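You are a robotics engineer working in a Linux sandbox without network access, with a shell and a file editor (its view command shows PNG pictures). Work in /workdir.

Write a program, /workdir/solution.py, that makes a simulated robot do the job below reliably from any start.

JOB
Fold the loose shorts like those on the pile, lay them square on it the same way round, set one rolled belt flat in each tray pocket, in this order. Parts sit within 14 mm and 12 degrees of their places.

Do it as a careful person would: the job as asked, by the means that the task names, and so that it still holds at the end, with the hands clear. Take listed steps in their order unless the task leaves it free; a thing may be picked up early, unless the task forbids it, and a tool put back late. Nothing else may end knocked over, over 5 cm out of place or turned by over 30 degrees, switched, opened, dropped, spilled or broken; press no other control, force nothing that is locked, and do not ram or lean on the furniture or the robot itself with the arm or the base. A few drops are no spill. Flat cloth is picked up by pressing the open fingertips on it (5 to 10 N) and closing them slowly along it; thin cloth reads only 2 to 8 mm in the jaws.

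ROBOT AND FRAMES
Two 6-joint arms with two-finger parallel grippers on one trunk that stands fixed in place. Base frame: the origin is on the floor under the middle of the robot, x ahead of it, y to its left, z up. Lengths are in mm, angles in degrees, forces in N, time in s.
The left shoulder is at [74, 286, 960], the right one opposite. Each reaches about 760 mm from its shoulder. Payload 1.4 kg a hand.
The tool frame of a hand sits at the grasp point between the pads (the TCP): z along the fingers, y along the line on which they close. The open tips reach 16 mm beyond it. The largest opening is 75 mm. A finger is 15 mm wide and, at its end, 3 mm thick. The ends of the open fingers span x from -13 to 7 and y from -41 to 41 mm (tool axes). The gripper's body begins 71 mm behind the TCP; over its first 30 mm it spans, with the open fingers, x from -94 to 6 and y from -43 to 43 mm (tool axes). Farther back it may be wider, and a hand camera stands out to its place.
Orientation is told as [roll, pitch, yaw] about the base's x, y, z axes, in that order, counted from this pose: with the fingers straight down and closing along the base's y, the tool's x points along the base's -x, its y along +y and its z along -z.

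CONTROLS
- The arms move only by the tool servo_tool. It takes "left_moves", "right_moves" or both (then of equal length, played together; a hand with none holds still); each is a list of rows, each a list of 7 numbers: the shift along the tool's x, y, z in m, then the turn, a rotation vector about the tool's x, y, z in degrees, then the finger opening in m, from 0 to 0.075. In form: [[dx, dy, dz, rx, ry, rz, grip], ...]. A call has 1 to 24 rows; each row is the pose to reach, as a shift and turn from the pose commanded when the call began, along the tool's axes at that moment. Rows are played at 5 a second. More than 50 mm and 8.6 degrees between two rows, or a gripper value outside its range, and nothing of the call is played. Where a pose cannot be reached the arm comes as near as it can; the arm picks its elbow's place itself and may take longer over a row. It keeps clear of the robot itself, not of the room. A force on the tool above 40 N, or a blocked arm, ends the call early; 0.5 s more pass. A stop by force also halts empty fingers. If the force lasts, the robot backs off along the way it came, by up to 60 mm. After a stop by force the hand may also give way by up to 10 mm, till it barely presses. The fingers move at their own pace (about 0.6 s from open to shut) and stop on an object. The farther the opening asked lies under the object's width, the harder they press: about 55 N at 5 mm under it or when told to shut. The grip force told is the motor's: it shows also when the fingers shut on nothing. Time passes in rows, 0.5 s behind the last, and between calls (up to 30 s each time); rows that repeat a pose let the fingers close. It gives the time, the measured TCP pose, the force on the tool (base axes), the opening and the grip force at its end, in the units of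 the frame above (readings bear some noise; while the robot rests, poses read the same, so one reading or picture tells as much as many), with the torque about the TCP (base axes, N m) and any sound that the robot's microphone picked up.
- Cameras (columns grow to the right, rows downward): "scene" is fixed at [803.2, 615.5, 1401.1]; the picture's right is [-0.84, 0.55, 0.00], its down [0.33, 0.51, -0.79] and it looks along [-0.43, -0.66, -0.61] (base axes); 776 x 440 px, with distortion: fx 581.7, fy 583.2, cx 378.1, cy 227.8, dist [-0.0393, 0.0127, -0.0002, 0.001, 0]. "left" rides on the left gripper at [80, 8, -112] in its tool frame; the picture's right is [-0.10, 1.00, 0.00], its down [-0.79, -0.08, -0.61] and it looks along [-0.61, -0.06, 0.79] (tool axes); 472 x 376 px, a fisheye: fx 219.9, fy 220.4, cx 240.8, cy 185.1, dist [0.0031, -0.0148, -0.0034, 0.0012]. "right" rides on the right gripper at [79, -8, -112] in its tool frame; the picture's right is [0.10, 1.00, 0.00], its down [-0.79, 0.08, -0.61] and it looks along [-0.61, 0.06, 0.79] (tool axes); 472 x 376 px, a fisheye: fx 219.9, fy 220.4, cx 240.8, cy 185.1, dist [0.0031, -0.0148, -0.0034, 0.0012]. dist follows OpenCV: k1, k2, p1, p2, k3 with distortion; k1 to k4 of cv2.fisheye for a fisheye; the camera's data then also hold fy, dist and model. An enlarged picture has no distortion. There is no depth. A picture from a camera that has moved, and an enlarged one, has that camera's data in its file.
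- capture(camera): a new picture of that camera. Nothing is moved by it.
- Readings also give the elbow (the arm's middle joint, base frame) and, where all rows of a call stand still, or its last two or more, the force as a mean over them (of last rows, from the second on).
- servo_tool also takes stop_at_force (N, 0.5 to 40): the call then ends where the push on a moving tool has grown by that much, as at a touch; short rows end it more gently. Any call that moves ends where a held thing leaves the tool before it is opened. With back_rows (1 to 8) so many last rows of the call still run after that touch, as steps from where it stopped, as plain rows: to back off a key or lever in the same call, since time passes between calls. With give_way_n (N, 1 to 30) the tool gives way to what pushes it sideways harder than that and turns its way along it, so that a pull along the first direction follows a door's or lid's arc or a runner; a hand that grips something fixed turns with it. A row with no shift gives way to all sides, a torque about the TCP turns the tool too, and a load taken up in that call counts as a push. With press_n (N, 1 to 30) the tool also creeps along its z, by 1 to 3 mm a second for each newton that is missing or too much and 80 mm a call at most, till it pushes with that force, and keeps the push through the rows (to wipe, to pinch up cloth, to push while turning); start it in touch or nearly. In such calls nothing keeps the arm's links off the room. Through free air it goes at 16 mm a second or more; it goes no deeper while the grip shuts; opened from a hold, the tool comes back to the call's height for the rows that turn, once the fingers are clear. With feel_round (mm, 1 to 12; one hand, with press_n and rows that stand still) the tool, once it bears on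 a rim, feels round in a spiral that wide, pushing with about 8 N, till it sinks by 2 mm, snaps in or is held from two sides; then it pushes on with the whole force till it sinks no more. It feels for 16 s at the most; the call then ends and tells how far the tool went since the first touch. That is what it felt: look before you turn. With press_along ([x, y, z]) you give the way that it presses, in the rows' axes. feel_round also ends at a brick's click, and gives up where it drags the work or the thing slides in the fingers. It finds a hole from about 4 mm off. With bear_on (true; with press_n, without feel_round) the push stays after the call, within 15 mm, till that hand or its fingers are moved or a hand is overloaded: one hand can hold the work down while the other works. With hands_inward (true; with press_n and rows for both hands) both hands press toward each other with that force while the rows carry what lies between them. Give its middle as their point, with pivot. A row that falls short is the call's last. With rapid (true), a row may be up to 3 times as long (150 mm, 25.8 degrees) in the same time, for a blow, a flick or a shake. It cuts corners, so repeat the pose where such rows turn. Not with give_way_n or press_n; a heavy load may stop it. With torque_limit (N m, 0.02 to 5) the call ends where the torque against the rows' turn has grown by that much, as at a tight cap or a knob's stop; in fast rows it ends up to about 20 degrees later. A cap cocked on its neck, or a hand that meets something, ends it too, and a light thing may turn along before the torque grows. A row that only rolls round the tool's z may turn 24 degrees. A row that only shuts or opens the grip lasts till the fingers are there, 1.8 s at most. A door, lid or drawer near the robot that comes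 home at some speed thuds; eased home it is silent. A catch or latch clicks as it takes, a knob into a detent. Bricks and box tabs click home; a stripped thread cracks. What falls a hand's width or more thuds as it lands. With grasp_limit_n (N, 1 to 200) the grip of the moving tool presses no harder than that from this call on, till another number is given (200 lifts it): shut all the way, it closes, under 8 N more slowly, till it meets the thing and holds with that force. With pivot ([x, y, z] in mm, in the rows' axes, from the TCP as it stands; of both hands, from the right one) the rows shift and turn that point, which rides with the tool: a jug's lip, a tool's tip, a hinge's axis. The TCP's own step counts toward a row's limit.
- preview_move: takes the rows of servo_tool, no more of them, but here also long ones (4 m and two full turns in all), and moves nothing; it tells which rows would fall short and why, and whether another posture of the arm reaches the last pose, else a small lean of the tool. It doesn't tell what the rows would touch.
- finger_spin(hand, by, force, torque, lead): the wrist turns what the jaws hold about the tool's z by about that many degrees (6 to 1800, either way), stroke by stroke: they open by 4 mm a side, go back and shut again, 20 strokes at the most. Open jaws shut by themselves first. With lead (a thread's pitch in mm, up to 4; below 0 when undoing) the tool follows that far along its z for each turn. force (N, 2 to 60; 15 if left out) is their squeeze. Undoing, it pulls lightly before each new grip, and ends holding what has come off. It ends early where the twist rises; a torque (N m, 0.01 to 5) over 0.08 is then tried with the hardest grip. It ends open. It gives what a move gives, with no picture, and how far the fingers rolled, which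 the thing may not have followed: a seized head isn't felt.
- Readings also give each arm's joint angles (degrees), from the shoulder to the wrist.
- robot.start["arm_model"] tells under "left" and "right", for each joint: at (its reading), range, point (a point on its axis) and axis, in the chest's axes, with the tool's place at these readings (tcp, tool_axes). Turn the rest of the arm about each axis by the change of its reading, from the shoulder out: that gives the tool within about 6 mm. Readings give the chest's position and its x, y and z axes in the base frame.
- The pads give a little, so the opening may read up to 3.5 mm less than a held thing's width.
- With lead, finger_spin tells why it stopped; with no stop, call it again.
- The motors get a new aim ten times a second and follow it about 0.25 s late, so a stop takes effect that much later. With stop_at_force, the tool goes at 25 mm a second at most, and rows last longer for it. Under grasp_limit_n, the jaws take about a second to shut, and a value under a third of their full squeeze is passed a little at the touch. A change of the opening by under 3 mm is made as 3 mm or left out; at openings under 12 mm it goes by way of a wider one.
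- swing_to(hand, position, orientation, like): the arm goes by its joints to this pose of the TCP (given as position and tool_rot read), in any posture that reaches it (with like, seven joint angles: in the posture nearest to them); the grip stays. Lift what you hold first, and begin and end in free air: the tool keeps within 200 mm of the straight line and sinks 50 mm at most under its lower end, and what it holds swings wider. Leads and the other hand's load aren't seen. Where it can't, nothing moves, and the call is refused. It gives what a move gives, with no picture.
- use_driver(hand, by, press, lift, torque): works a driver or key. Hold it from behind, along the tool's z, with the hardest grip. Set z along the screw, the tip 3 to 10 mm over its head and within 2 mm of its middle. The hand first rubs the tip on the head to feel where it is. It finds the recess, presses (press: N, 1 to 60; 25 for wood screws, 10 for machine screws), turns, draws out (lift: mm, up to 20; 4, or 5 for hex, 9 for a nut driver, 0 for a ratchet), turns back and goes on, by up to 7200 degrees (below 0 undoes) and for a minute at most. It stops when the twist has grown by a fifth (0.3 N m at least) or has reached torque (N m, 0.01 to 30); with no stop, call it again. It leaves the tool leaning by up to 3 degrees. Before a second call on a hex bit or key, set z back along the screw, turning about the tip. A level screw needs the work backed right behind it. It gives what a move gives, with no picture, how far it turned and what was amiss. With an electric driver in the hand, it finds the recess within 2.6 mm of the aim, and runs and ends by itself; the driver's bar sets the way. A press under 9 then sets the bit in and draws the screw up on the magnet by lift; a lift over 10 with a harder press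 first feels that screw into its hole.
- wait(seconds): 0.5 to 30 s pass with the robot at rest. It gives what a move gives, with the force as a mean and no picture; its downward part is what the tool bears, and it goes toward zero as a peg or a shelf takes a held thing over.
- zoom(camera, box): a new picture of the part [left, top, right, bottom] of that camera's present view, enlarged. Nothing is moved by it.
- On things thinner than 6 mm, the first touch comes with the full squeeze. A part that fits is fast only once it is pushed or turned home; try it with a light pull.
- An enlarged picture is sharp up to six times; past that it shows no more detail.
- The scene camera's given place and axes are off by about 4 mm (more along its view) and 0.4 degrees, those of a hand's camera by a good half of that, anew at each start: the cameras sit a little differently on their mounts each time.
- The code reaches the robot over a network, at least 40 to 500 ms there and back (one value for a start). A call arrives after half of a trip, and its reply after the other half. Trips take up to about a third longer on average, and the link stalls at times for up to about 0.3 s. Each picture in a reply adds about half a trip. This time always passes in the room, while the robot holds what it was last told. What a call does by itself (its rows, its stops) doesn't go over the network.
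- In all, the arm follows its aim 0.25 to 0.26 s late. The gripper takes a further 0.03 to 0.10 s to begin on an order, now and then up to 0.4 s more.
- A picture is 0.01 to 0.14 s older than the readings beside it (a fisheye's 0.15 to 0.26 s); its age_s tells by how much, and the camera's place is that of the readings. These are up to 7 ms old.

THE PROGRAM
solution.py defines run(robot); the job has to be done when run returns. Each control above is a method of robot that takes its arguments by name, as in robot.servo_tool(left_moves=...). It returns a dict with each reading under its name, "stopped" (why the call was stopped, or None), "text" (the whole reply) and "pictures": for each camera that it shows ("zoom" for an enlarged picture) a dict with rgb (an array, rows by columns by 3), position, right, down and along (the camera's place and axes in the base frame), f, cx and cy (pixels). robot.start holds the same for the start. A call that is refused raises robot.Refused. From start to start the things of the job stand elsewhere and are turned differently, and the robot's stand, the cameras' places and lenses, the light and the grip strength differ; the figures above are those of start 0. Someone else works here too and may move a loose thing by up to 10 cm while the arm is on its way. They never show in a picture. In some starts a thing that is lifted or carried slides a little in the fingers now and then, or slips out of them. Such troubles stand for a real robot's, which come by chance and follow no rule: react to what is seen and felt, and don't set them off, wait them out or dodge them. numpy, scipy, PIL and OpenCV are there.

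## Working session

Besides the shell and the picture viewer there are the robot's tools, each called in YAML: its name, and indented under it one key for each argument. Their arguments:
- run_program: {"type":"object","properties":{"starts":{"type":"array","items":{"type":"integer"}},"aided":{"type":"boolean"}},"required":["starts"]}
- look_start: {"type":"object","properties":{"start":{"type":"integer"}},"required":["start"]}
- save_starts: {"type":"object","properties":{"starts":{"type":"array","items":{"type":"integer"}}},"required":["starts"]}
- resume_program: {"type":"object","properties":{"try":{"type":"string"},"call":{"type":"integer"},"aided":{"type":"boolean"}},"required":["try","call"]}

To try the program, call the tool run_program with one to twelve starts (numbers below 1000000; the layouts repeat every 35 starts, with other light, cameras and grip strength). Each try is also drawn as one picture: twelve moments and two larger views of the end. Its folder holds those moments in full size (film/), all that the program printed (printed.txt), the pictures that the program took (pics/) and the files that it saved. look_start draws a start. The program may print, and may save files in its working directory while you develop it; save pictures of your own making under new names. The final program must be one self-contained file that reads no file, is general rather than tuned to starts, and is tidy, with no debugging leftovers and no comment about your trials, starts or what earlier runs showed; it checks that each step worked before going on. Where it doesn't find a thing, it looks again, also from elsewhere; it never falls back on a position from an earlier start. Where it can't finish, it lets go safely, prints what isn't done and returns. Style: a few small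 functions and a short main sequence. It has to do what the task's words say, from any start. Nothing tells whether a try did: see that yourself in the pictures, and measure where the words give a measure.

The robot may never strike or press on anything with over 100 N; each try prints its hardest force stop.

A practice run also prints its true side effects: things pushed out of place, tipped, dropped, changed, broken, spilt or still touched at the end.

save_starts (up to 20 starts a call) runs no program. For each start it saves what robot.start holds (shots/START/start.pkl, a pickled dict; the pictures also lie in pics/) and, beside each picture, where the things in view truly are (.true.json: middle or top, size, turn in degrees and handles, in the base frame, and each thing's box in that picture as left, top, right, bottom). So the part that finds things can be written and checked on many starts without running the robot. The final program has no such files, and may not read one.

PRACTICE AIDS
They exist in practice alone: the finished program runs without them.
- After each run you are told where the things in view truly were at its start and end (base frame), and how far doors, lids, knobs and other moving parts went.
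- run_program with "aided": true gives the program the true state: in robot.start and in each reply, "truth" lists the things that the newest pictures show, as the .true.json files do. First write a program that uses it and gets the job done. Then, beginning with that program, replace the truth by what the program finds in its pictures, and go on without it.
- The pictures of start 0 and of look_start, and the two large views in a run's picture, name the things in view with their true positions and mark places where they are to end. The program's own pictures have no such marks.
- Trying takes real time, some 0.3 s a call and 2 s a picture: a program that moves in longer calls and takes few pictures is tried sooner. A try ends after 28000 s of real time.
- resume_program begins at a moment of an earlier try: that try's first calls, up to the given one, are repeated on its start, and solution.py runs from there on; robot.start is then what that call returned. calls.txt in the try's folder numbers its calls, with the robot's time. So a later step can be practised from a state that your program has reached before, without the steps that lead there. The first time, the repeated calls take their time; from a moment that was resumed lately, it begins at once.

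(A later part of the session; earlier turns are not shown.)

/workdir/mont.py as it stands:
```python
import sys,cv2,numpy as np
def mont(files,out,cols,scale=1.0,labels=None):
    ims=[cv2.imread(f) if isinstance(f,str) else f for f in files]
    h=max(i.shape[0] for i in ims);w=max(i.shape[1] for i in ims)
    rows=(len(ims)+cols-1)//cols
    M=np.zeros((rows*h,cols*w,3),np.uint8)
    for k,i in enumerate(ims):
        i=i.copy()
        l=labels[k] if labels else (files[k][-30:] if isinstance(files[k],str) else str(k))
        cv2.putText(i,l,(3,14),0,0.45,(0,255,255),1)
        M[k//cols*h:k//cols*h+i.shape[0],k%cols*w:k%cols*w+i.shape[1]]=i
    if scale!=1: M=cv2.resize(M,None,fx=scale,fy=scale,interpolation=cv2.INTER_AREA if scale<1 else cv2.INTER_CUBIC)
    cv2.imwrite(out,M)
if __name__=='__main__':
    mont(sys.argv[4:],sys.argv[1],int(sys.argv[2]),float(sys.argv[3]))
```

```bash
cd /workdir; cat > tr.py <<'E'
import json,glob,pickle,numpy as np
for s in range(35):
    T={}
    for c in ['scene','left','right']:
        for t in json.load(open(f'shots/{s}/pics/000_{c}.true.json'))['things']:
            T[(t['name'],tuple(t['centre']))]=t
    d=pickle.load(open(f'shots/{s}/start.pkl','rb'))
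    print(s,'cam',d['pictures']['scene']['position'],d['pictures']['scene']['f'],d['left_position'],d['right_position'])
    for t in T.values():
        if 'shorts' in t['name'] or 'pile' in t['name']: print('   ',{k:v for k,v in t.items() if k not in('box','corners')})
    print('    tray',[(t['centre'],t['yaw'],t['size']) for t in T.values() if 'tray' in t['name']],'belts',[t['centre'][:2] for t in T.values() if 'belt' in t['name']])
E
python3 tr.py | sed 's/\.0//g' | cut -c1-330
```

```text
0 cam [ 803.2  615.5 1401.1] 581.7 [271, 38.5, 981.5] [231.1, -494.4, 1015.9]
    {'name': 'blue work shorts', 'centre': [502, 260, 773], 'top_z': 854, 'own_corners': [[454, 252, 741], [507, 150, 741], [611, 182, 747], [585, 304, 742]], 'lies_open': 0.18, 'neck': [557, 205, 741]}
    tray [([664, -195, 751], 157, [150, 150, 22])] belts [[431, -27], [360, -319], [483, -180], [498, -279]]
1 cam [ 654.6  830.5 1694.4] 581.7 [270, 43, 981.5] [325.5, -221.4, 981.2]
    {'name': 'blue work shorts', 'centre': [444, 148, 773], 'top_z': 854, 'own_corners': [[395, 148, 741], [431, 39, 741], [539, 53, 747], [533, 178, 742]], 'lies_open': 0.18, 'neck': [489, 85, 741]}
    tray [([676, -133, 751], 76, [150, 150, 22])] belts [[535, -155], [409, -327], [328, -203], [423, -213]]
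2 cam [ 441.2 -852.6 1839. ] 581.7 [326, 223.9, 980.6] [259.6, -85.2, 1011.5]
    {'name': 'blue work shorts', 'centre': [331, 276, 773], 'top_z': 854, 'own_corners': [[285, 292, 741], [285, 177, 741], [392, 156, 747], [425, 278, 742]], 'lies_open': 0.18, 'neck': [354, 202, 741]}
    tray [([600, 76, 751], -22, [150, 150, 22])] belts [[284, -268], [427, -108], [430, 30], [310, 85]]
3 cam [ 756.9  349.7 1624.6] 428 [303.9, 135.5, 981.1] [289.1, -166.5, 1026.5]
    {'name': 'blue work shorts', 'centre': [500, 282, 773], 'top_z': 855, 'own_corners': [[452, 279, 741], [494, 173, 741], [601, 194, 747], [587, 319, 742]], 'lies_open': 0.18, 'neck': [549, 222, 741]}
    tray [([614, -12, 751], 131, [150, 150, 22])] belts [[330, -115], [430, -13], [313, -243], [508, -263]]
4 cam [ 512.2 1158.  1518.9] 581.7 [304.5, 252.1, 1021.7] [276.6, -13, 980.5]
    {'name': 'blue work shorts', 'centre': [482, 461, 773], 'top_z': 855, 'own_corners': [[434, 459, 741], [472, 351, 741], [580, 368, 747], [570, 494, 742]], 'lies_open': 0.18, 'neck': [529, 399, 741]}
    tray [([530, 102, 751], -158, [150, 150, 22])] belts [[285, 20], [454, -127], [346, 235], [377, 70]]
5 cam [ 759.4 -568.5 1651.6] 418.4 [272.2, -3.5, 981.9] [307.7, -285, 981.1]
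    {'name': 'blue work shorts', 'centre': [489, 44, 773], 'top_z': 855, 'own_corners': [[443, 60, 741], [441, -54, 741], [548, -76, 747], [583, 44, 742]], 'lies_open': 0.18, 'neck': [511, -30, 741]}
    tray [([680, -356, 751], -85, [150, 150, 22])] belts [[352, -369], [323, -481], [530, -169], [359, -256]]
6 cam [ 756.6 -501.1 1558. ] 581.7 [296.5, 257.2, 980.1] [303.8, -386.3, 975.9]
    {'name': 'blue work shorts', 'centre': [404, 463, 773], 'top_z': 855, 'own_corners': [[358, 479, 741], [358, 364, 741], [465, 344, 747], [498, 465, 742]], 'lies_open': 0.18, 'neck': [427, 389, 741]}
    tray [([599, 197, 751], -8, [150, 150, 22])] belts [[391, 131], [455, -28], [309, -52], [603, 49]]
7 cam [ 640.6  921.8 1627.4] 581.7 [272.7, 30.7, 1005] [302.6, -252.5, 980.8]
    {'name': 'blue work shorts', 'centre': [488, 158, 773], 'top_z': 854, 'own_corners': [[441, 169, 741], [451, 54, 741], [560, 44, 747], [581, 168, 742]], 'lies_open': 0.18, 'neck': [518, 86, 741]}
    tray [([680, -228, 751], 126, [150, 150, 22])] belts [[377, -166], [342, -361], [575, -41], [510, -334]]
8 cam [ 787.6  348.1 1567. ] 515.2 [261.2, 82.2, 1026.8] [283.9, -174.8, 1013.7]
    {'name': 'blue work shorts', 'centre': [517, 260, 773], 'top_z': 854, 'own_corners': [[471, 275, 741], [473, 160, 741], [580, 141, 747], [611, 263, 742]], 'lies_open': 0.18, 'neck': [541, 186, 741]}
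    tray [([596, -174, 751], 155, [150, 150, 22])] belts [[428, -244], [323, -264], [327, -2], [432, 82]]
9 cam [ 727.8 -389.  1660.7] 539.9 [307.3, 128.6, 1011.9] [273.5, -450.6, 979.6]
    {'name': 'blue work shorts', 'centre': [383, 352, 773], 'top_z': 854, 'own_corners': [[336, 364, 741], [344, 249, 741], [452, 237, 747], [477, 360, 742]], 'lies_open': 0.18, 'neck': [411, 280, 741]}
    tray [([534, -118, 751], -9, [150, 150, 22])] belts [[322, 100], [395, -97], [319, -8], [334, -220]]
10 cam [ 695.4 -692.4 1335.1] 564.9 [313.6, 117.2, 981.3] [290.2, -165.2, 981.3]
    {'name': 'blue work shorts', 'centre': [437, 167, 773], 'top_z': 855, 'own_corners': [[389, 164, 741], [433, 58, 741], [539, 80, 747], [523, 205, 742]], 'lies_open': 0.18, 'neck': [487, 108, 741]}
    tray [([614, -135, 751], -95, [150, 150, 22])] belts [[306, 24], [260, -297], [292, -119], [464, -262]]
11 cam [ 817.9 -940.5 1802.1] 581.7 [308.3, 125.1, 980.8] [261.8, -464.5, 979.6]
    {'name': 'blue work shorts', 'centre': [479, 314, 773], 'top_z': 855, 'own_corners': [[432, 324, 741], [443, 210, 741], [551, 201, 747], [572, 325, 742]], 'lies_open': 0.18, 'neck': [509, 242, 741]}
    tray [([674, 34, 751], 38, [150, 150, 22])] belts [[409, -151], [336, -44], [543, -214], [355, -257]]
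12 cam [ 620.5 -592.5 1553. ] 433.5 [262.9, 76.9, 981.3] [331.6, -212.5, 980.7]
    {'name': 'blue work shorts', 'centre': [535, 284, 773], 'top_z': 854, 'own_corners': [[490, 301, 741], [485, 187, 741], [592, 163, 747], [629, 282, 742]], 'lies_open': 0.18, 'neck': [555, 210, 741]}
    tray [([747, -97, 751], -113, [150, 150, 22])] belts [[395, -151], [405, -302], [400, 39], [551, -195]]
13 cam [ 696.8 -773.3 1417.8] 508.8 [311.4, 119.8, 981.1] [240.2, -486.9, 979.5]
    {'name': 'blue work shorts', 'centre': [450, 246, 773], 'top_z': 855, 'own_corners': [[408, 271, 741], [383, 159, 741], [483, 116, 747], [542, 228, 742]], 'lies_open': 0.18, 'neck': [456, 169, 741]}
    tray [([579, -93, 751], 10, [150, 150, 22])] belts [[419, -195], [395, -308], [378, 27], [521, -307]]
14 cam [ 564.9 -517.4 1350.5] 458.4 [281.2, 276, 1029.4] [271.8, -18.1, 980.9]
    {'name': 'blue work shorts', 'centre': [492, 488, 773], 'top_z': 855, 'own_corners': [[444, 482, 741], [493, 378, 741], [598, 406, 747], [576, 529, 742]], 'lies_open': 0.18, 'neck': [544, 431, 741]}
    tray [([658, 125, 751], -70, [150, 150, 22])] belts [[300, 254], [263, -30], [369, 88], [509, -71]]
15 cam [ 711.4 -763.6 1741.1] 581.7 [335.9, 204.4, 981.3] [263.4, -74.7, 981.1]
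    {'name': 'blue work shorts', 'centre': [442, 362, 773], 'top_z': 855, 'own_corners': [[394, 359, 741], [438, 253, 741], [544, 275, 747], [528, 400, 742]], 'lies_open': 0.18, 'neck': [492, 303, 741]}
    tray [([711, 2, 751], 65, [150, 150, 22])] belts [[361, 126], [326, -63], [469, 34], [516, -161]]
16 cam [ 760.4 -687.  1868.2] 581.7 [312.5, 118.4, 981.2] [300.8, -143.4, 981.2]
    {'name': 'blue work shorts', 'centre': [350, 335, 773], 'top_z': 854, 'own_corners': [[302, 328, 741], [354, 225, 741], [458, 255, 747], [433, 378, 742]], 'lies_open': 0.18, 'neck': [404, 279, 741]}
    tray [([613, -162, 751], -125, [150, 150, 22])] belts [[411, 159], [405, -221], [422, -103], [358, 3]]
17 cam [ 676.2 -824.3 1924. ] 581.7 [297.2, 153.1, 981.3] [264.1, -457.2, 1017.5]
    {'name': 'blue work shorts', 'centre': [416, 258, 773], 'top_z': 855, 'own_corners': [[371, 276, 741], [363, 162, 741], [468, 134, 747], [510, 252, 742]], 'lies_open': 0.18, 'neck': [434, 182, 741]}
    tray [([724, -49, 751], 15, [150, 150, 22])] belts [[321, 72], [312, -195], [543, -31], [416, -244]]
18 cam [ 667.3 -553.2 1566.2] 515.2 [280, 179.2, 1019] [287.9, -424.4, 978]
    {'name': 'blue work shorts', 'centre': [365, 428, 773], 'top_z': 854, 'own_corners': [[317, 436, 741], [335, 323, 741], [444, 320, 747], [458, 445, 742]], 'lies_open': 0.18, 'neck': [399, 359, 741]}
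    tray [([554, -72, 751], 17, [150, 150, 22])] belts [[393, -68], [310, -4], [228, -153], [465, 175]]
19 cam [ 704.3  473.5 1562.7] 482.4 [310.7, 124.5, 981] [282.4, -178.1, 1001.4]
    {'name': 'blue work shorts', 'centre': [412, 277, 773], 'top_z': 854, 'own_corners': [[364, 281, 741], [392, 169, 741], [500, 176, 747], [503, 301, 742]], 'lies_open': 0.18, 'neck': [452, 211, 741]}
    tray [([605, -24, 751], 45, [150, 150, 22])] belts [[336, -3], [253, -312], [403, -312], [306, -187]]
20 cam [ 577.3  681.1 1425.5] 536.5 [308.1, 126.7, 981.3] [294.8, -155.5, 1019.8]
    {'name': 'blue work shorts', 'centre': [395, 304, 773], 'top_z': 854, 'own_corners': [[351, 324, 741], [338, 211, 741], [442, 178, 747], [489, 294, 742]], 'lies_open': 0.18, 'neck': [410, 228, 741]}
    tray [([659, -167, 751], 42, [150, 150, 22])] belts [[368, -118], [354, 42], [479, -50], [502, -238]]
21 cam [ 868.5  586.3 1387.2] 573.4 [266.9, 60.3, 981.1] [294.7, -158.2, 981.3]
    {'name': 'blue work shorts', 'centre': [585, 247, 773], 'top_z': 854, 'own_corners': [[537, 251, 741], [563, 140, 741], [672, 145, 747], [676, 270, 742]], 'lies_open': 0.18, 'neck': [625, 180, 741]}
    tray [([646, -152, 751], -175, [150, 150, 22])] belts [[499, 32], [377, -104], [593, -330], [389, -337]]
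22 cam [ 652.7  613.4 1521.9] 581.7 [286.4, 169.2, 1007.1] [263.8, -73.4, 1007.8]
    {'name': 'blue work shorts', 'centre': [482, 320, 773], 'top_z': 855, 'own_corners': [[436, 336, 741], [435, 221, 741], [541, 200, 747], [576, 320, 742]], 'lies_open': 0.18, 'neck': [504, 246, 741]}
    tray [([642, -19, 751], 121, [150, 150, 22])] belts [[483, 75], [491, -180], [252, 149], [316, -206]]
23 cam [ 765.5 -626.8 1419.2] 477.4 [265.9, 64.4, 981.4] [294.8, -157, 981.3]
    {'name': 'blue work shorts', 'centre': [461, 229, 773], 'top_z': 854, 'own_corners': [[415, 243, 741], [417, 129, 741], [525, 111, 747], [555, 233, 742]], 'lies_open': 0.18, 'neck': [486, 156, 741]}
    tray [([632, -178, 751], 131, [150, 150, 22])] belts [[388, 63], [355, -198], [414, -71], [459, -311]]
24 cam [ 724.7  548.  1449.3] 548.1 [310.7, 123.1, 981.2] [259.7, -85.3, 1019.3]
    {'name': 'blue work shorts', 'centre': [399, 269, 773], 'top_z': 854, 'own_corners': [[353, 285, 741], [352, 170, 741], [459, 149, 747], [493, 270, 742]], 'lies_open': 0.18, 'neck': [421, 195, 741]}
    tray [([601, 13, 751], 62, [150, 150, 22])] belts [[312, 94], [395, -290], [464, -196], [337, -72]]
25 cam [ 662.4 -929.1 1635.9] 581.7 [310.9, 124.1, 980.9] [308.8, -119.3, 981.3]
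    {'name': 'blue work shorts', 'centre': [535, 323, 773], 'top_z': 854, 'own_corners': [[487, 321, 741], [529, 214, 741], [636, 234, 747], [622, 359, 742]], 'lies_open': 0.18, 'neck': [584, 263, 741]}
    tray [([678, -60, 751], 129, [150, 150, 22])] belts [[428, 27], [312, -273], [330, -106], [495, -82]]
26 cam [ 707.9 -948.5 1716.1] 581.7 [262.4, 74.6, 981.7] [238.3, -488.8, 981.1]
    {'name': 'blue work shorts', 'centre': [386, 301, 773], 'top_z': 854, 'own_corners': [[339, 311, 741], [351, 197, 741], [460, 188, 747], [479, 312, 742]], 'lies_open': 0.18, 'neck': [417, 230, 741]}
    tray [([506, -256, 751], -172, [150, 150, 22])] belts [[602, -121], [361, -302], [277, 46], [420, -67]]
27 cam [ 601.  -677.7 1523.9] 559.2 [295.4, 260.4, 980.3] [296.3, -405.1, 978]
    {'name': 'blue work shorts', 'centre': [439, 445, 773], 'top_z': 855, 'own_corners': [[391, 454, 741], [406, 340, 741], [515, 334, 747], [532, 458, 742]], 'lies_open': 0.18, 'neck': [471, 374, 741]}
    tray [([638, -7, 751], -34, [150, 150, 22])] belts [[449, 199], [281, -120], [395, 19], [283, -32]]
28 cam [ 139.6  735.  1327.2] 581.7 [327.7, 222.5, 981.1] [268, -55.8, 981.6]
    {'name': 'blue work shorts', 'centre': [367, 330, 773], 'top_z': 854, 'own_corners': [[319, 330, 741], [355, 221, 741], [462, 235, 747], [456, 361, 742]], 'lies_open': 0.18, 'neck': [412, 267, 741]}
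    tray [([556, 72, 751], 130, [150, 150, 22])] belts [[382, 168], [331, -210], [300, 7], [399, 31]]
29 cam [ 797.2 -902.3 1778.7] 581.7 [302.8, 139.2, 1014.9] [256.1, -473.2, 981]
    {'name': 'blue work shorts', 'centre': [398, 303, 773], 'top_z': 855, 'own_corners': [[350, 300, 741], [393, 194, 741], [499, 215, 747], [485, 340, 742]], 'lies_open': 0.18, 'neck': [447, 243, 741]}
    tray [([592, -219, 751], 131, [150, 150, 22])] belts [[396, 69], [380, -262], [316, -114], [512, -6]]
30 cam [ 682.4  583.1 1685.3] 446.1 [309.1, 243, 980.8] [303.1, -390, 978]
    {'name': 'blue work shorts', 'centre': [477, 528, 773], 'top_z': 854, 'own_corners': [[429, 537, 741], [444, 423, 741], [552, 416, 747], [570, 541, 742]], 'lies_open': 0.18, 'neck': [509, 457, 741]}
    tray [([703, 32, 751], -54, [150, 150, 22])] belts [[357, -5], [500, -77], [539, 293], [503, 212]]
31 cam [ 563.3 -307.6 1593.8] 459.6 [265.3, 293.1, 1032.7] [271.6, 16.5, 980.6]
    {'name': 'blue work shorts', 'centre': [517, 449, 773], 'top_z': 854, 'own_corners': [[476, 476, 741], [446, 365, 741], [545, 318, 747], [608, 427, 742]], 'lies_open': 0.18, 'neck': [520, 372, 741]}
    tray [([565, 185, 751], -83, [150, 150, 22])] belts [[392, 267], [324, -1], [356, 89], [379, -128]]
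32 cam [ 698.7  624.4 1418.6] 504.6 [293.3, 159.2, 981.3] [266.7, -457.5, 979.8]
    {'name': 'blue work shorts', 'centre': [541, 312, 773], 'top_z': 854, 'own_corners': [[497, 331, 741], [486, 217, 741], [590, 187, 747], [635, 304, 742]], 'lies_open': 0.18, 'neck': [557, 236, 741]}
    tray [([609, 56, 751], -57, [150, 150, 22])] belts [[388, -31], [322, -139], [574, -252], [500, -153]]
33 cam [ 496.2  728.3 1397. ] 492.6 [263.4, 71, 981.7] [242.2, -483.9, 979.5]
    {'name': 'blue work shorts', 'centre': [452, 312, 773], 'top_z': 854, 'own_corners': [[404, 304, 741], [459, 202, 741], [562, 235, 747], [534, 358, 742]], 'lies_open': 0.18, 'neck': [507, 258, 741]}
    tray [([625, -221, 751], 128, [150, 150, 22])] belts [[410, -126], [336, -287], [473, 33], [450, -200]]
34 cam [ 730.3  560.9 1568.2] 537.3 [296.2, 257.6, 1005.5] [272, -16.3, 980.7]
    {'name': 'blue work shorts', 'centre': [348, 417, 773], 'top_z': 854, 'own_corners': [[300, 415, 741], [342, 308, 741], [449, 329, 747], [435, 453, 742]], 'lies_open': 0.18, 'neck': [397, 357, 741]}
    tray [([597, -38, 751], 92, [150, 150, 22])] belts [[507, 123], [272, -118], [387, -27], [356, 198]]
```

```bash
cd /workdir; python3 mont.py v/a.png 4 0.64 $(for i in $(seq 12 34); do echo shots/$i/pics/000_scene.png; done)
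cat > solution.py <<'E'
import time, numpy as np
def run(robot):
    print([a for a in dir(robot) if not a.startswith('_')])
    t=time.time()
    for name,box in [('pile',[500,80,660,220]),('heap',[400,170,540,290])]:
        r=robot.zoom(camera='scene',box=box)
        print({k:v for k,v in r.items() if k!='pictures'})
        print({k:(v if k!='rgb' else v.shape) for k,v in r['pictures']['zoom'].items()})
    r=robot.capture(camera='left')
    print(r['text'], r['pictures'].keys())
    r=robot.servo_tool(left_moves=[[0,0,-0.03*i,0,0,0,0.075] for i in range(1,5)])
    print(r['text'], r['pictures'].keys(), r.keys())
    r=robot.zoom(camera='left',box=[200,0,400,200])
    print({k:(v if k!='rgb' else v.shape) for k,v in r['pictures']['zoom'].items()})
    r=robot.preview_move(left_moves=[[-0.5,0,0,0,0,0,0.075]])
    print(r)
    print(r.keys())
E
```

```text
(no output)
```

run_program:
  starts: [5]
  aided: true

```text
start 5: the program ran to its end; ended at 4 s after 6 calls; force stops 0; side effects: none; picture: runs/004_start5/film.png
truly, at the start (base frame, mm): blue work shorts middle [489.0, 44.0, 773.0], its own corners (two of the hem, then the upper outer ends) [[443.0, 60.0, 741.0], [441.0, -54.0, 741.0], [548.0, -76.0, 747.0], [583.0, 44.0, 742.0]], the middle of its top edge [511.0, -30.0, 741.0], 18% lying open; orange tray middle [680.0, -356.0, 751.0], turned -85.0 degrees; rolled belt middle [352.0, -369.0, 758.0], turned -151.0 degrees; rolled belt middle [323.0, -481.0, 758.0], turned -66.0 degrees; rolled belt middle [530.0, -169.0, 758.0], turned -95.0 degrees; rolled belt middle [359.0, -256.0, 758.0], turned -165.0 degrees; clip body middle [320.0, -560.0, 759.0], turned -86.0 degrees; clip body middle [405.0, -564.0, 759.0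], turned -97.0 degrees; clip body middle [490.0, -568.0, 759.0], turned -81.0 degrees; lot tag middle [565.0, -560.0, 759.0], turned -82.0 degrees
truly, at the end (base frame, mm): blue work shorts middle [489.0, 44.0, 773.0], its own corners (two of the hem, then the upper outer ends) [[443.0, 60.0, 741.0], [441.0, -54.0, 741.0], [548.0, -76.0, 747.0], [583.0, 44.0, 742.0]], the middle of its top edge [511.0, -30.0, 741.0], 18% lying open; orange tray middle [680.0, -356.0, 751.0], turned -85.0 degrees; rolled belt middle [352.0, -369.0, 758.0], turned -151.0 degrees; rolled belt middle [323.0, -481.0, 758.0], turned -66.0 degrees; rolled belt middle [530.0, -169.0, 758.0], turned -95.0 degrees; rolled belt middle [359.0, -256.0, 758.0], turned -165.0 degrees; clip body middle [320.0, -560.0, 759.0], turned -86.0 degrees; clip body middle [405.0, -564.0, 759.0], turned -97.0 degrees; clip body middle [490.0, -568.0, 759.0], turned -81.0 degrees; lot tag middle [565.0, -560.0, 759.0], turned -82.0 degrees
_force', 'right_joint angles', 'right_elbow', "left joints allow a turn about the tool's z of", 'chest position', 'chest axes', 'truth', 'pictures'])
{'position': array([ 193.3,    6.6, 1115.1]), 'right': array([ 0.1029,  0.9946, -0.0131]), 'down': array([ 0.7837, -0.0729,  0.6168]), 'along': array([ 0.6125, -0.0737, -0.787 ]), 'f': 196.8, 'cx': 49.7, 'cy': 421.9, 'age_s': 0.226, 'rgb': (472, 472, 3)}
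{'stopped': None, 'text': 'left hand would fall short: row 1 (row 1: joint 4 at its end (1 is at the shoulder); short by 491.0 mm and 0.0 degrees; no clear posture reaches the last pose from here)', 'left hand would fall short': 'row 1 (row 1: joint 4 at its end (1 is at the shoulder); short by 491.0 mm and 0.0 degrees; no clear posture reaches the last pose from here)', 'truth': [{'name': 'blue work shorts', 'centre': [489.0, 44.0, 773.0], 'corners': [[536.0, 166.0, 741.0], [382.0, 111.0, 779.0], [438.0, -71.0, 744.0], [606.0, -17.0, 749.0]], 'top_z': 855.0, 'own_corners': [[443.0, 60.0, 741.0], [441.0, -54.0, 741.0], [548.0, -76.0, 747.0], [583.0, 44.0, 742.0]], 'lies_open': 0.18, 'neck': [511.0, -30.0, 741.0]}, {'name': 'orange tray', 'centre': [680.0, -356.0, 751.0], 'size': [150.0, 150.0, 22.0], 'yaw': -85.0, 'tilt': 0, 'foot_top_z': [740.0, 762.0]}, {'name': 'rolled belt', 'centre': [352.0, -369.0, 758.0], 'size': [54.0, 55.0, 36.0], 'yaw': -151.0, 'tilt': 0, 'foot_top_z': [740.0, 776.0]}, {'name': 'rolled belt', 'centre': [323.0, -481.0, 758.0], 'size': [54.0, 55.0, 36.0], 'yaw': -66.0, 'tilt': 0, 'foot_top_z': [740.0, 776.0]}, {'name': 'rolled belt', 'centre': [530.0, -169.0, 758.0], 'size': [54.0, 55.0, 36.0], 'yaw': -95.0, 'tilt': 0, 'foot_top_z': [740.0, 776.0]}, {'name': 'rolled belt', 'centre': [359.0, -256.0, 758.0], 'size': [54.0, 55.0, 36.0], 'yaw': -165.0, 'tilt': 0, 'foot_top_z': [740.0, 776.0]}, {'name': 'clip body', 'centre': [320.0, -560.0, 759.0], 'size': [36.0, 40.0, 37.0], 'yaw': -86.0, 'tilt': 0, 'foot_top_z': [740.0, 777.0]}, {'name': 'clip body', 'centre': [405.0, -564.0, 759.0], 'size': [36.0, 40.0, 37.0], 'yaw': -97.0, 'tilt': 0, 'foot_top_z': [740.0, 777.0]}, {'name': 'clip body', 'centre': [490.0, -568.0, 759.0], 'size': [36.0, 40.0, 37.0],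 'yaw': -81.0, 'tilt': 0, 'foot_top_z': [740.0, 777.0]}, {'name': 'lot tag', 'centre': [565.0, -560.0, 759.0], 'size': [32.0, 18.0, 39.0], 'yaw': -82.0, 'tilt': 0, 'foot_top_z': [740.0, 778.0]}], 'pictures': {}}
dict_keys(['stopped', 'text', 'left hand would fall short', 'truth', 'pictures'])
```

View /workdir/v/a.png

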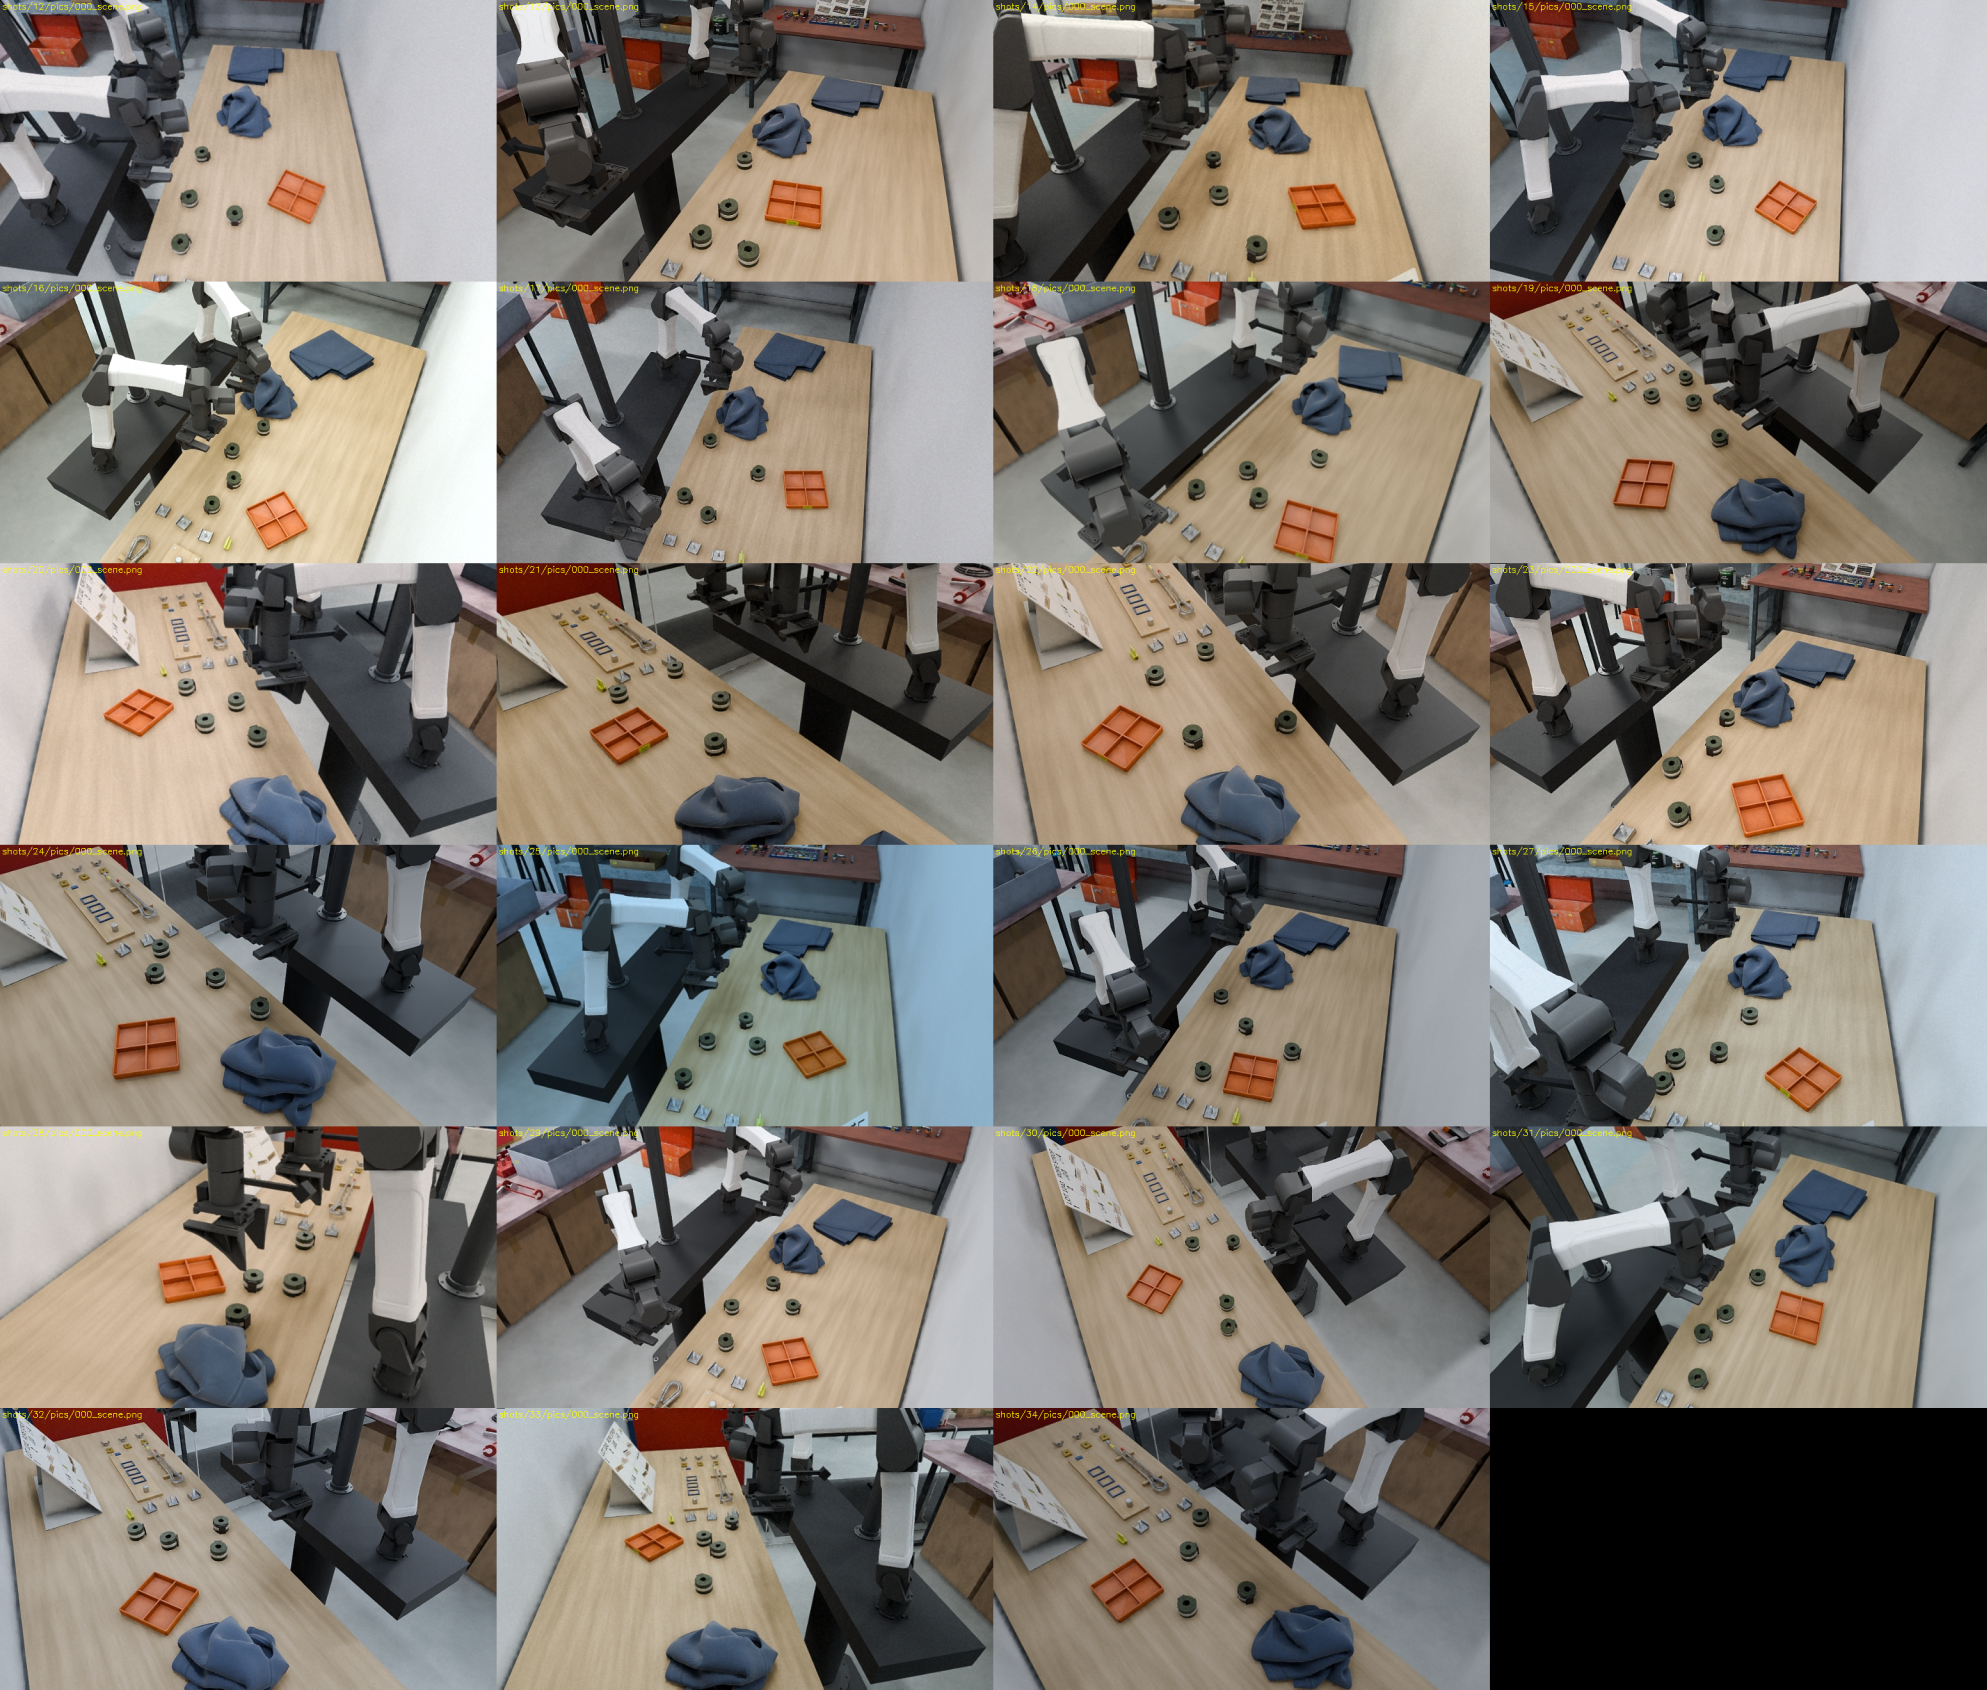

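```bash
cd /workdir; ls runs/004_start5 runs/004_start5/*/; cat runs/004_start5/calls.txt; cut -c1-700 runs/004_start5/printed.txt | head -60
```

```text
runs/004_start5:
calls.txt
film
film.png
pics
printed.txt
solution.py

runs/004_start5/film/:
00_0s.png
01_0s.png
02_0s.png
03_0s.png
04_0s.png
05_0s.png
06_4s.png
07_4s.png
08_4s.png
09_4s.png
10_4s.png
11_4s.png

runs/004_start5/pics/:
000_left.json
000_left.png
000_right.json
000_right.png
000_scene.json
000_scene.png
001_zoom.json
001_zoom.png
002_zoom.json
002_zoom.png
003_left.json
003_left.png
005_zoom.json
005_zoom.png
1 0.2 s zoom
2 0.7 s zoom
3 1.3 s capture
4 2.5 s servo_tool
5 2.8 s zoom
6 3.4 s preview_move
['Refused', 'start']
{'stopped': None, 'text': '3.11 times; it has an f, cx and cy of its own', '3.11 times; it has an f, cx and cy of its own': '', 'truth': [{'name': 'blue work shorts', 'centre': [489.0, 44.0, 773.0], 'corners': [[536.0, 166.0, 741.0], [382.0, 111.0, 779.0], [438.0, -71.0, 744.0], [606.0, -17.0, 749.0]], 'top_z': 855.0, 'own_corners': [[443.0, 60.0, 741.0], [441.0, -54.0, 741.0], [548.0, -76.0, 747.0], [583.0, 44.0, 742.0]], 'lies_open': 0.18, 'neck': [511.0, -30.0, 741.0]}, {'name': 'orange tray', 'centre': [680.0, -356.0, 751.0], 'size': [150.0, 150.0, 22.0], 'yaw': -85.0, 'tilt': 0, 'foot_top_z': [740.0, 762.0]}, {'name': 'rolled belt', 'centre': [352.0, -369.0, 758.0], 'size': [54.0, 55.0,
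{'position': array([ 759.4, -568.5, 1651.6]), 'right': array([0.7033, 0.7109, 0.    ]), 'down': array([ 0.5805, -0.5743, -0.5772]), 'along': array([-0.4104,  0.4059, -0.8166]), 'f': 1301.6, 'cx': -248.1, 'cy': 466.5, 'age_s': 0.085, 'rgb': (443, 776, 3)}
{'stopped': None, 'text': '3.68 times; it has an f, cx and cy of its own', '3.68 times; it has an f, cx and cy of its own': '', 'truth': [{'name': 'blue work shorts', 'centre': [489.0, 44.0, 773.0], 'corners': [[536.0, 166.0, 741.0], [382.0, 111.0, 779.0], [438.0, -71.0, 744.0], [606.0, -17.0, 749.0]], 'top_z': 855.0, 'own_corners': [[443.0, 60.0, 741.0], [441.0, -54.0, 741.0], [548.0, -76.0, 747.0], [583.0, 44.0, 742.0]], 'lies_open': 0.18, 'neck': [511.0, -30.0, 741.0]}, {'name': 'orange tray', 'centre': [680.0, -356.0, 751.0], 'size': [150.0, 150.0, 22.0], 'yaw': -85.0, 'tilt': 0, 'foot_top_z': [740.0, 762.0]}, {'name': 'rolled belt', 'centre': [352.0, -369.0, 758.0], 'size': [54.0, 55.0,
{'position': array([ 759.4, -568.5, 1651.6]), 'right': array([0.7033, 0.7109, 0.    ]), 'down': array([ 0.5805, -0.5743, -0.5772]), 'along': array([-0.4104,  0.4059, -0.8166]), 'f': 1538.6, 'cx': 48.3, 'cy': 213.0, 'age_s': 0.081, 'rgb': (443, 776, 3)}
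taken dict_keys(['left'])
time_s: 2.5
left_position: [272.8, -3.1, 1003.5]
left_tool_rot: [-0.8, -0.2, -0.2]
left_wrist_force: [-2.8, 4.2, -2.2]
left_torque: [-0.06, -0.04, 0.06]
left_gripper_width: 74.9
left_grip_force: 0.0
left_joint angles: [49.6, 28.9, 0.0, 62.7, 87.6, 89.6, 49.4]
left_elbow: [156.1, 187.0, 1191.2]
left hand out of reach, approached as far as the arm can: row 1 (row 1: joint 4 at its end (1 is at the shoulder); short by 10.0 mm and 0.0 degrees)
right_position: [307.7, -285.1, 981.1]
right_tool_rot: [0.2, -0.1, 0.0]
right_wrist_force: [-0.3, -0.4, 0.6]
right_torque: [0.03, -0.04, 0.01]
right_gripper_width: 74.9
right_grip_force: 0.1
right_joint angles: [2.8, 4.2, 0.0, 100.0, 75.7, 89.8, 2.8]
right_elbow: [99.0, -297.9, 1223.0]
left joints allow a turn about the tool's z of: [10.0, -60.0]
chest position: [0.1, 0.1, 960.0]
chest axes: [[1.0, 0.0, 0.0], [0.0, 1.0, 0.0], [0.0, 0.0, 1.0]] dict_keys([]) dict_keys(['stopped', 'text', 'time_s', 'left_position', 'left_tool_rot', 'left_wrist_force', 'left_torque', 'left_gripper_width', 'left_grip_force', 'left_joint angles', 'left_elbow', 'left hand out of reach, approached as far as the arm can', 'right_position', 'right_tool_rot', 'right_wrist_force', 'right_torque', 'right_gripper_width', 'right_grip_force', 'right_joint angles', 'right_elbow', "left joints allow a turn about the tool's z of", 'chest position', 'chest axes', 'truth', 'pictures'])
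{'position': array([ 193.3,    6.6, 1115.1]), 'right': array([ 0.1029,  0.9946, -0.0131]), 'down': array([ 0.7837, -0.0729,  0.6168]), 'along': array([ 0.6125, -0.0737, -0.787 ]), 'f': 196.8, 'cx': 49.7, 'cy': 421.9, 'age_s': 0.226, 'rgb': (472, 472, 3)}
{'stopped': None, 'text': 'left hand would fall short: row 1 (row 1: joint 4 at its end (1 is at the shoulder); short by 491.0 mm and 0.0 degrees; no clear posture reaches the last pose from here)', 'left hand would fall short': 'row 1 (row 1: joint 4 at its end (1 is at the shoulder); short by 491.0 mm and 0.0 degrees; no clear posture reaches the last pose from here)', 'truth': [{'name': 'blue work shorts', 'centre': [489.0, 44.0, 773.0], 'corners': [[536.0, 166.0, 741.0], [382.0, 111.0, 779.0], [438.0, -71.0, 744.0], [606.0, -17.0, 749.0]], 'top_z': 855.0, 'own_corners': [[443.0, 60.0, 741.0], [441.0, -54.0, 741.0], [548.0, -76.0, 747.0], [583.0, 44.0, 742.0]], 'lies_open': 0.18, 'neck': 
dict_keys(['stopped', 'text', 'left hand would fall short', 'truth', 'pictures'])
```

View /workdir/runs/004_start5/film.png

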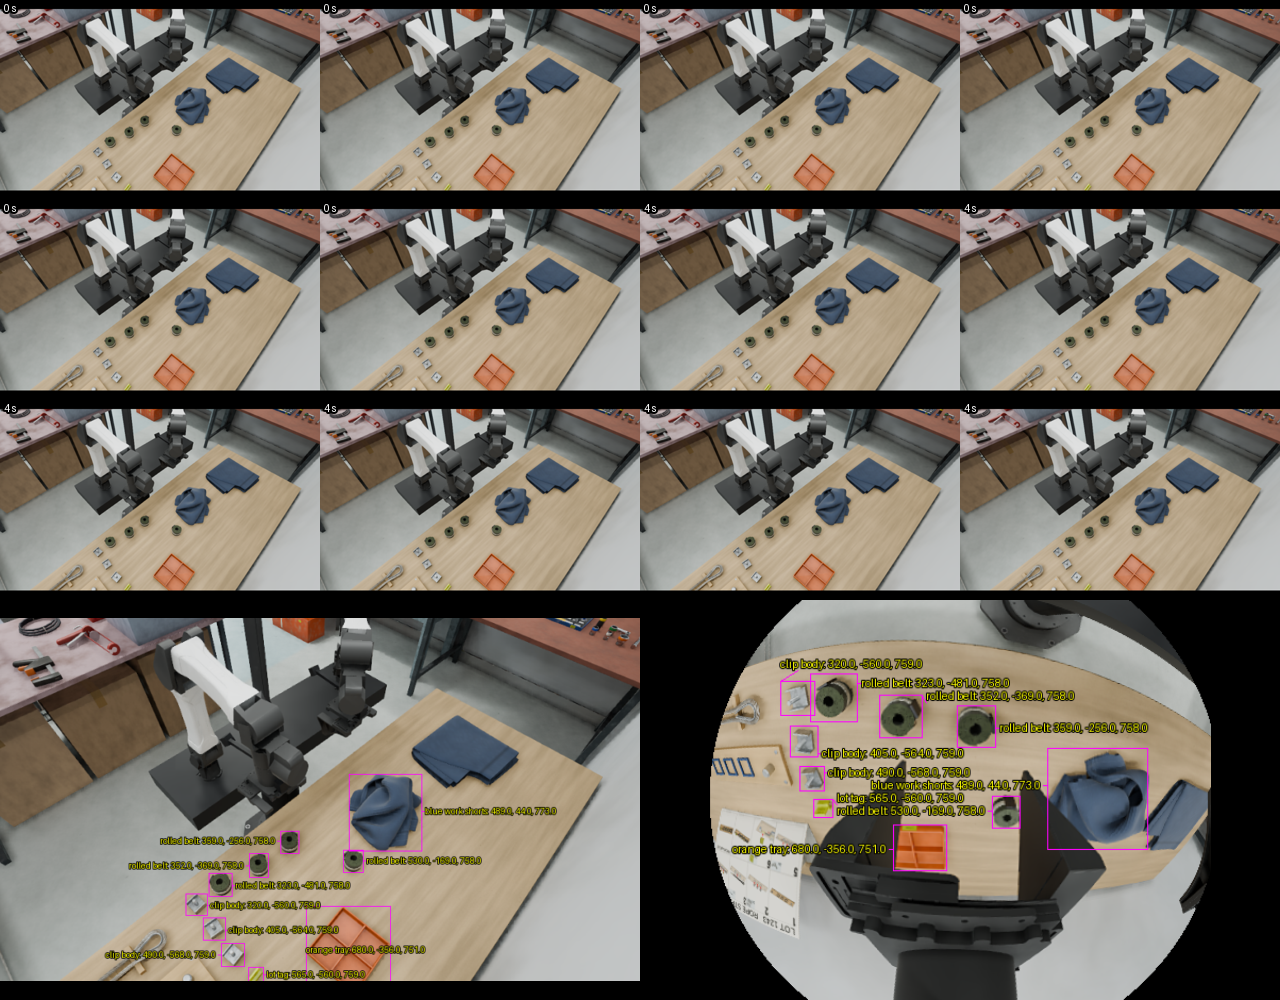

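```bash
cd /workdir; python3 mont.py v/a.png 1 1.6 runs/004_start5/pics/001_zoom.png runs/004_start5/pics/002_zoom.png
```

```text
(no output)
```

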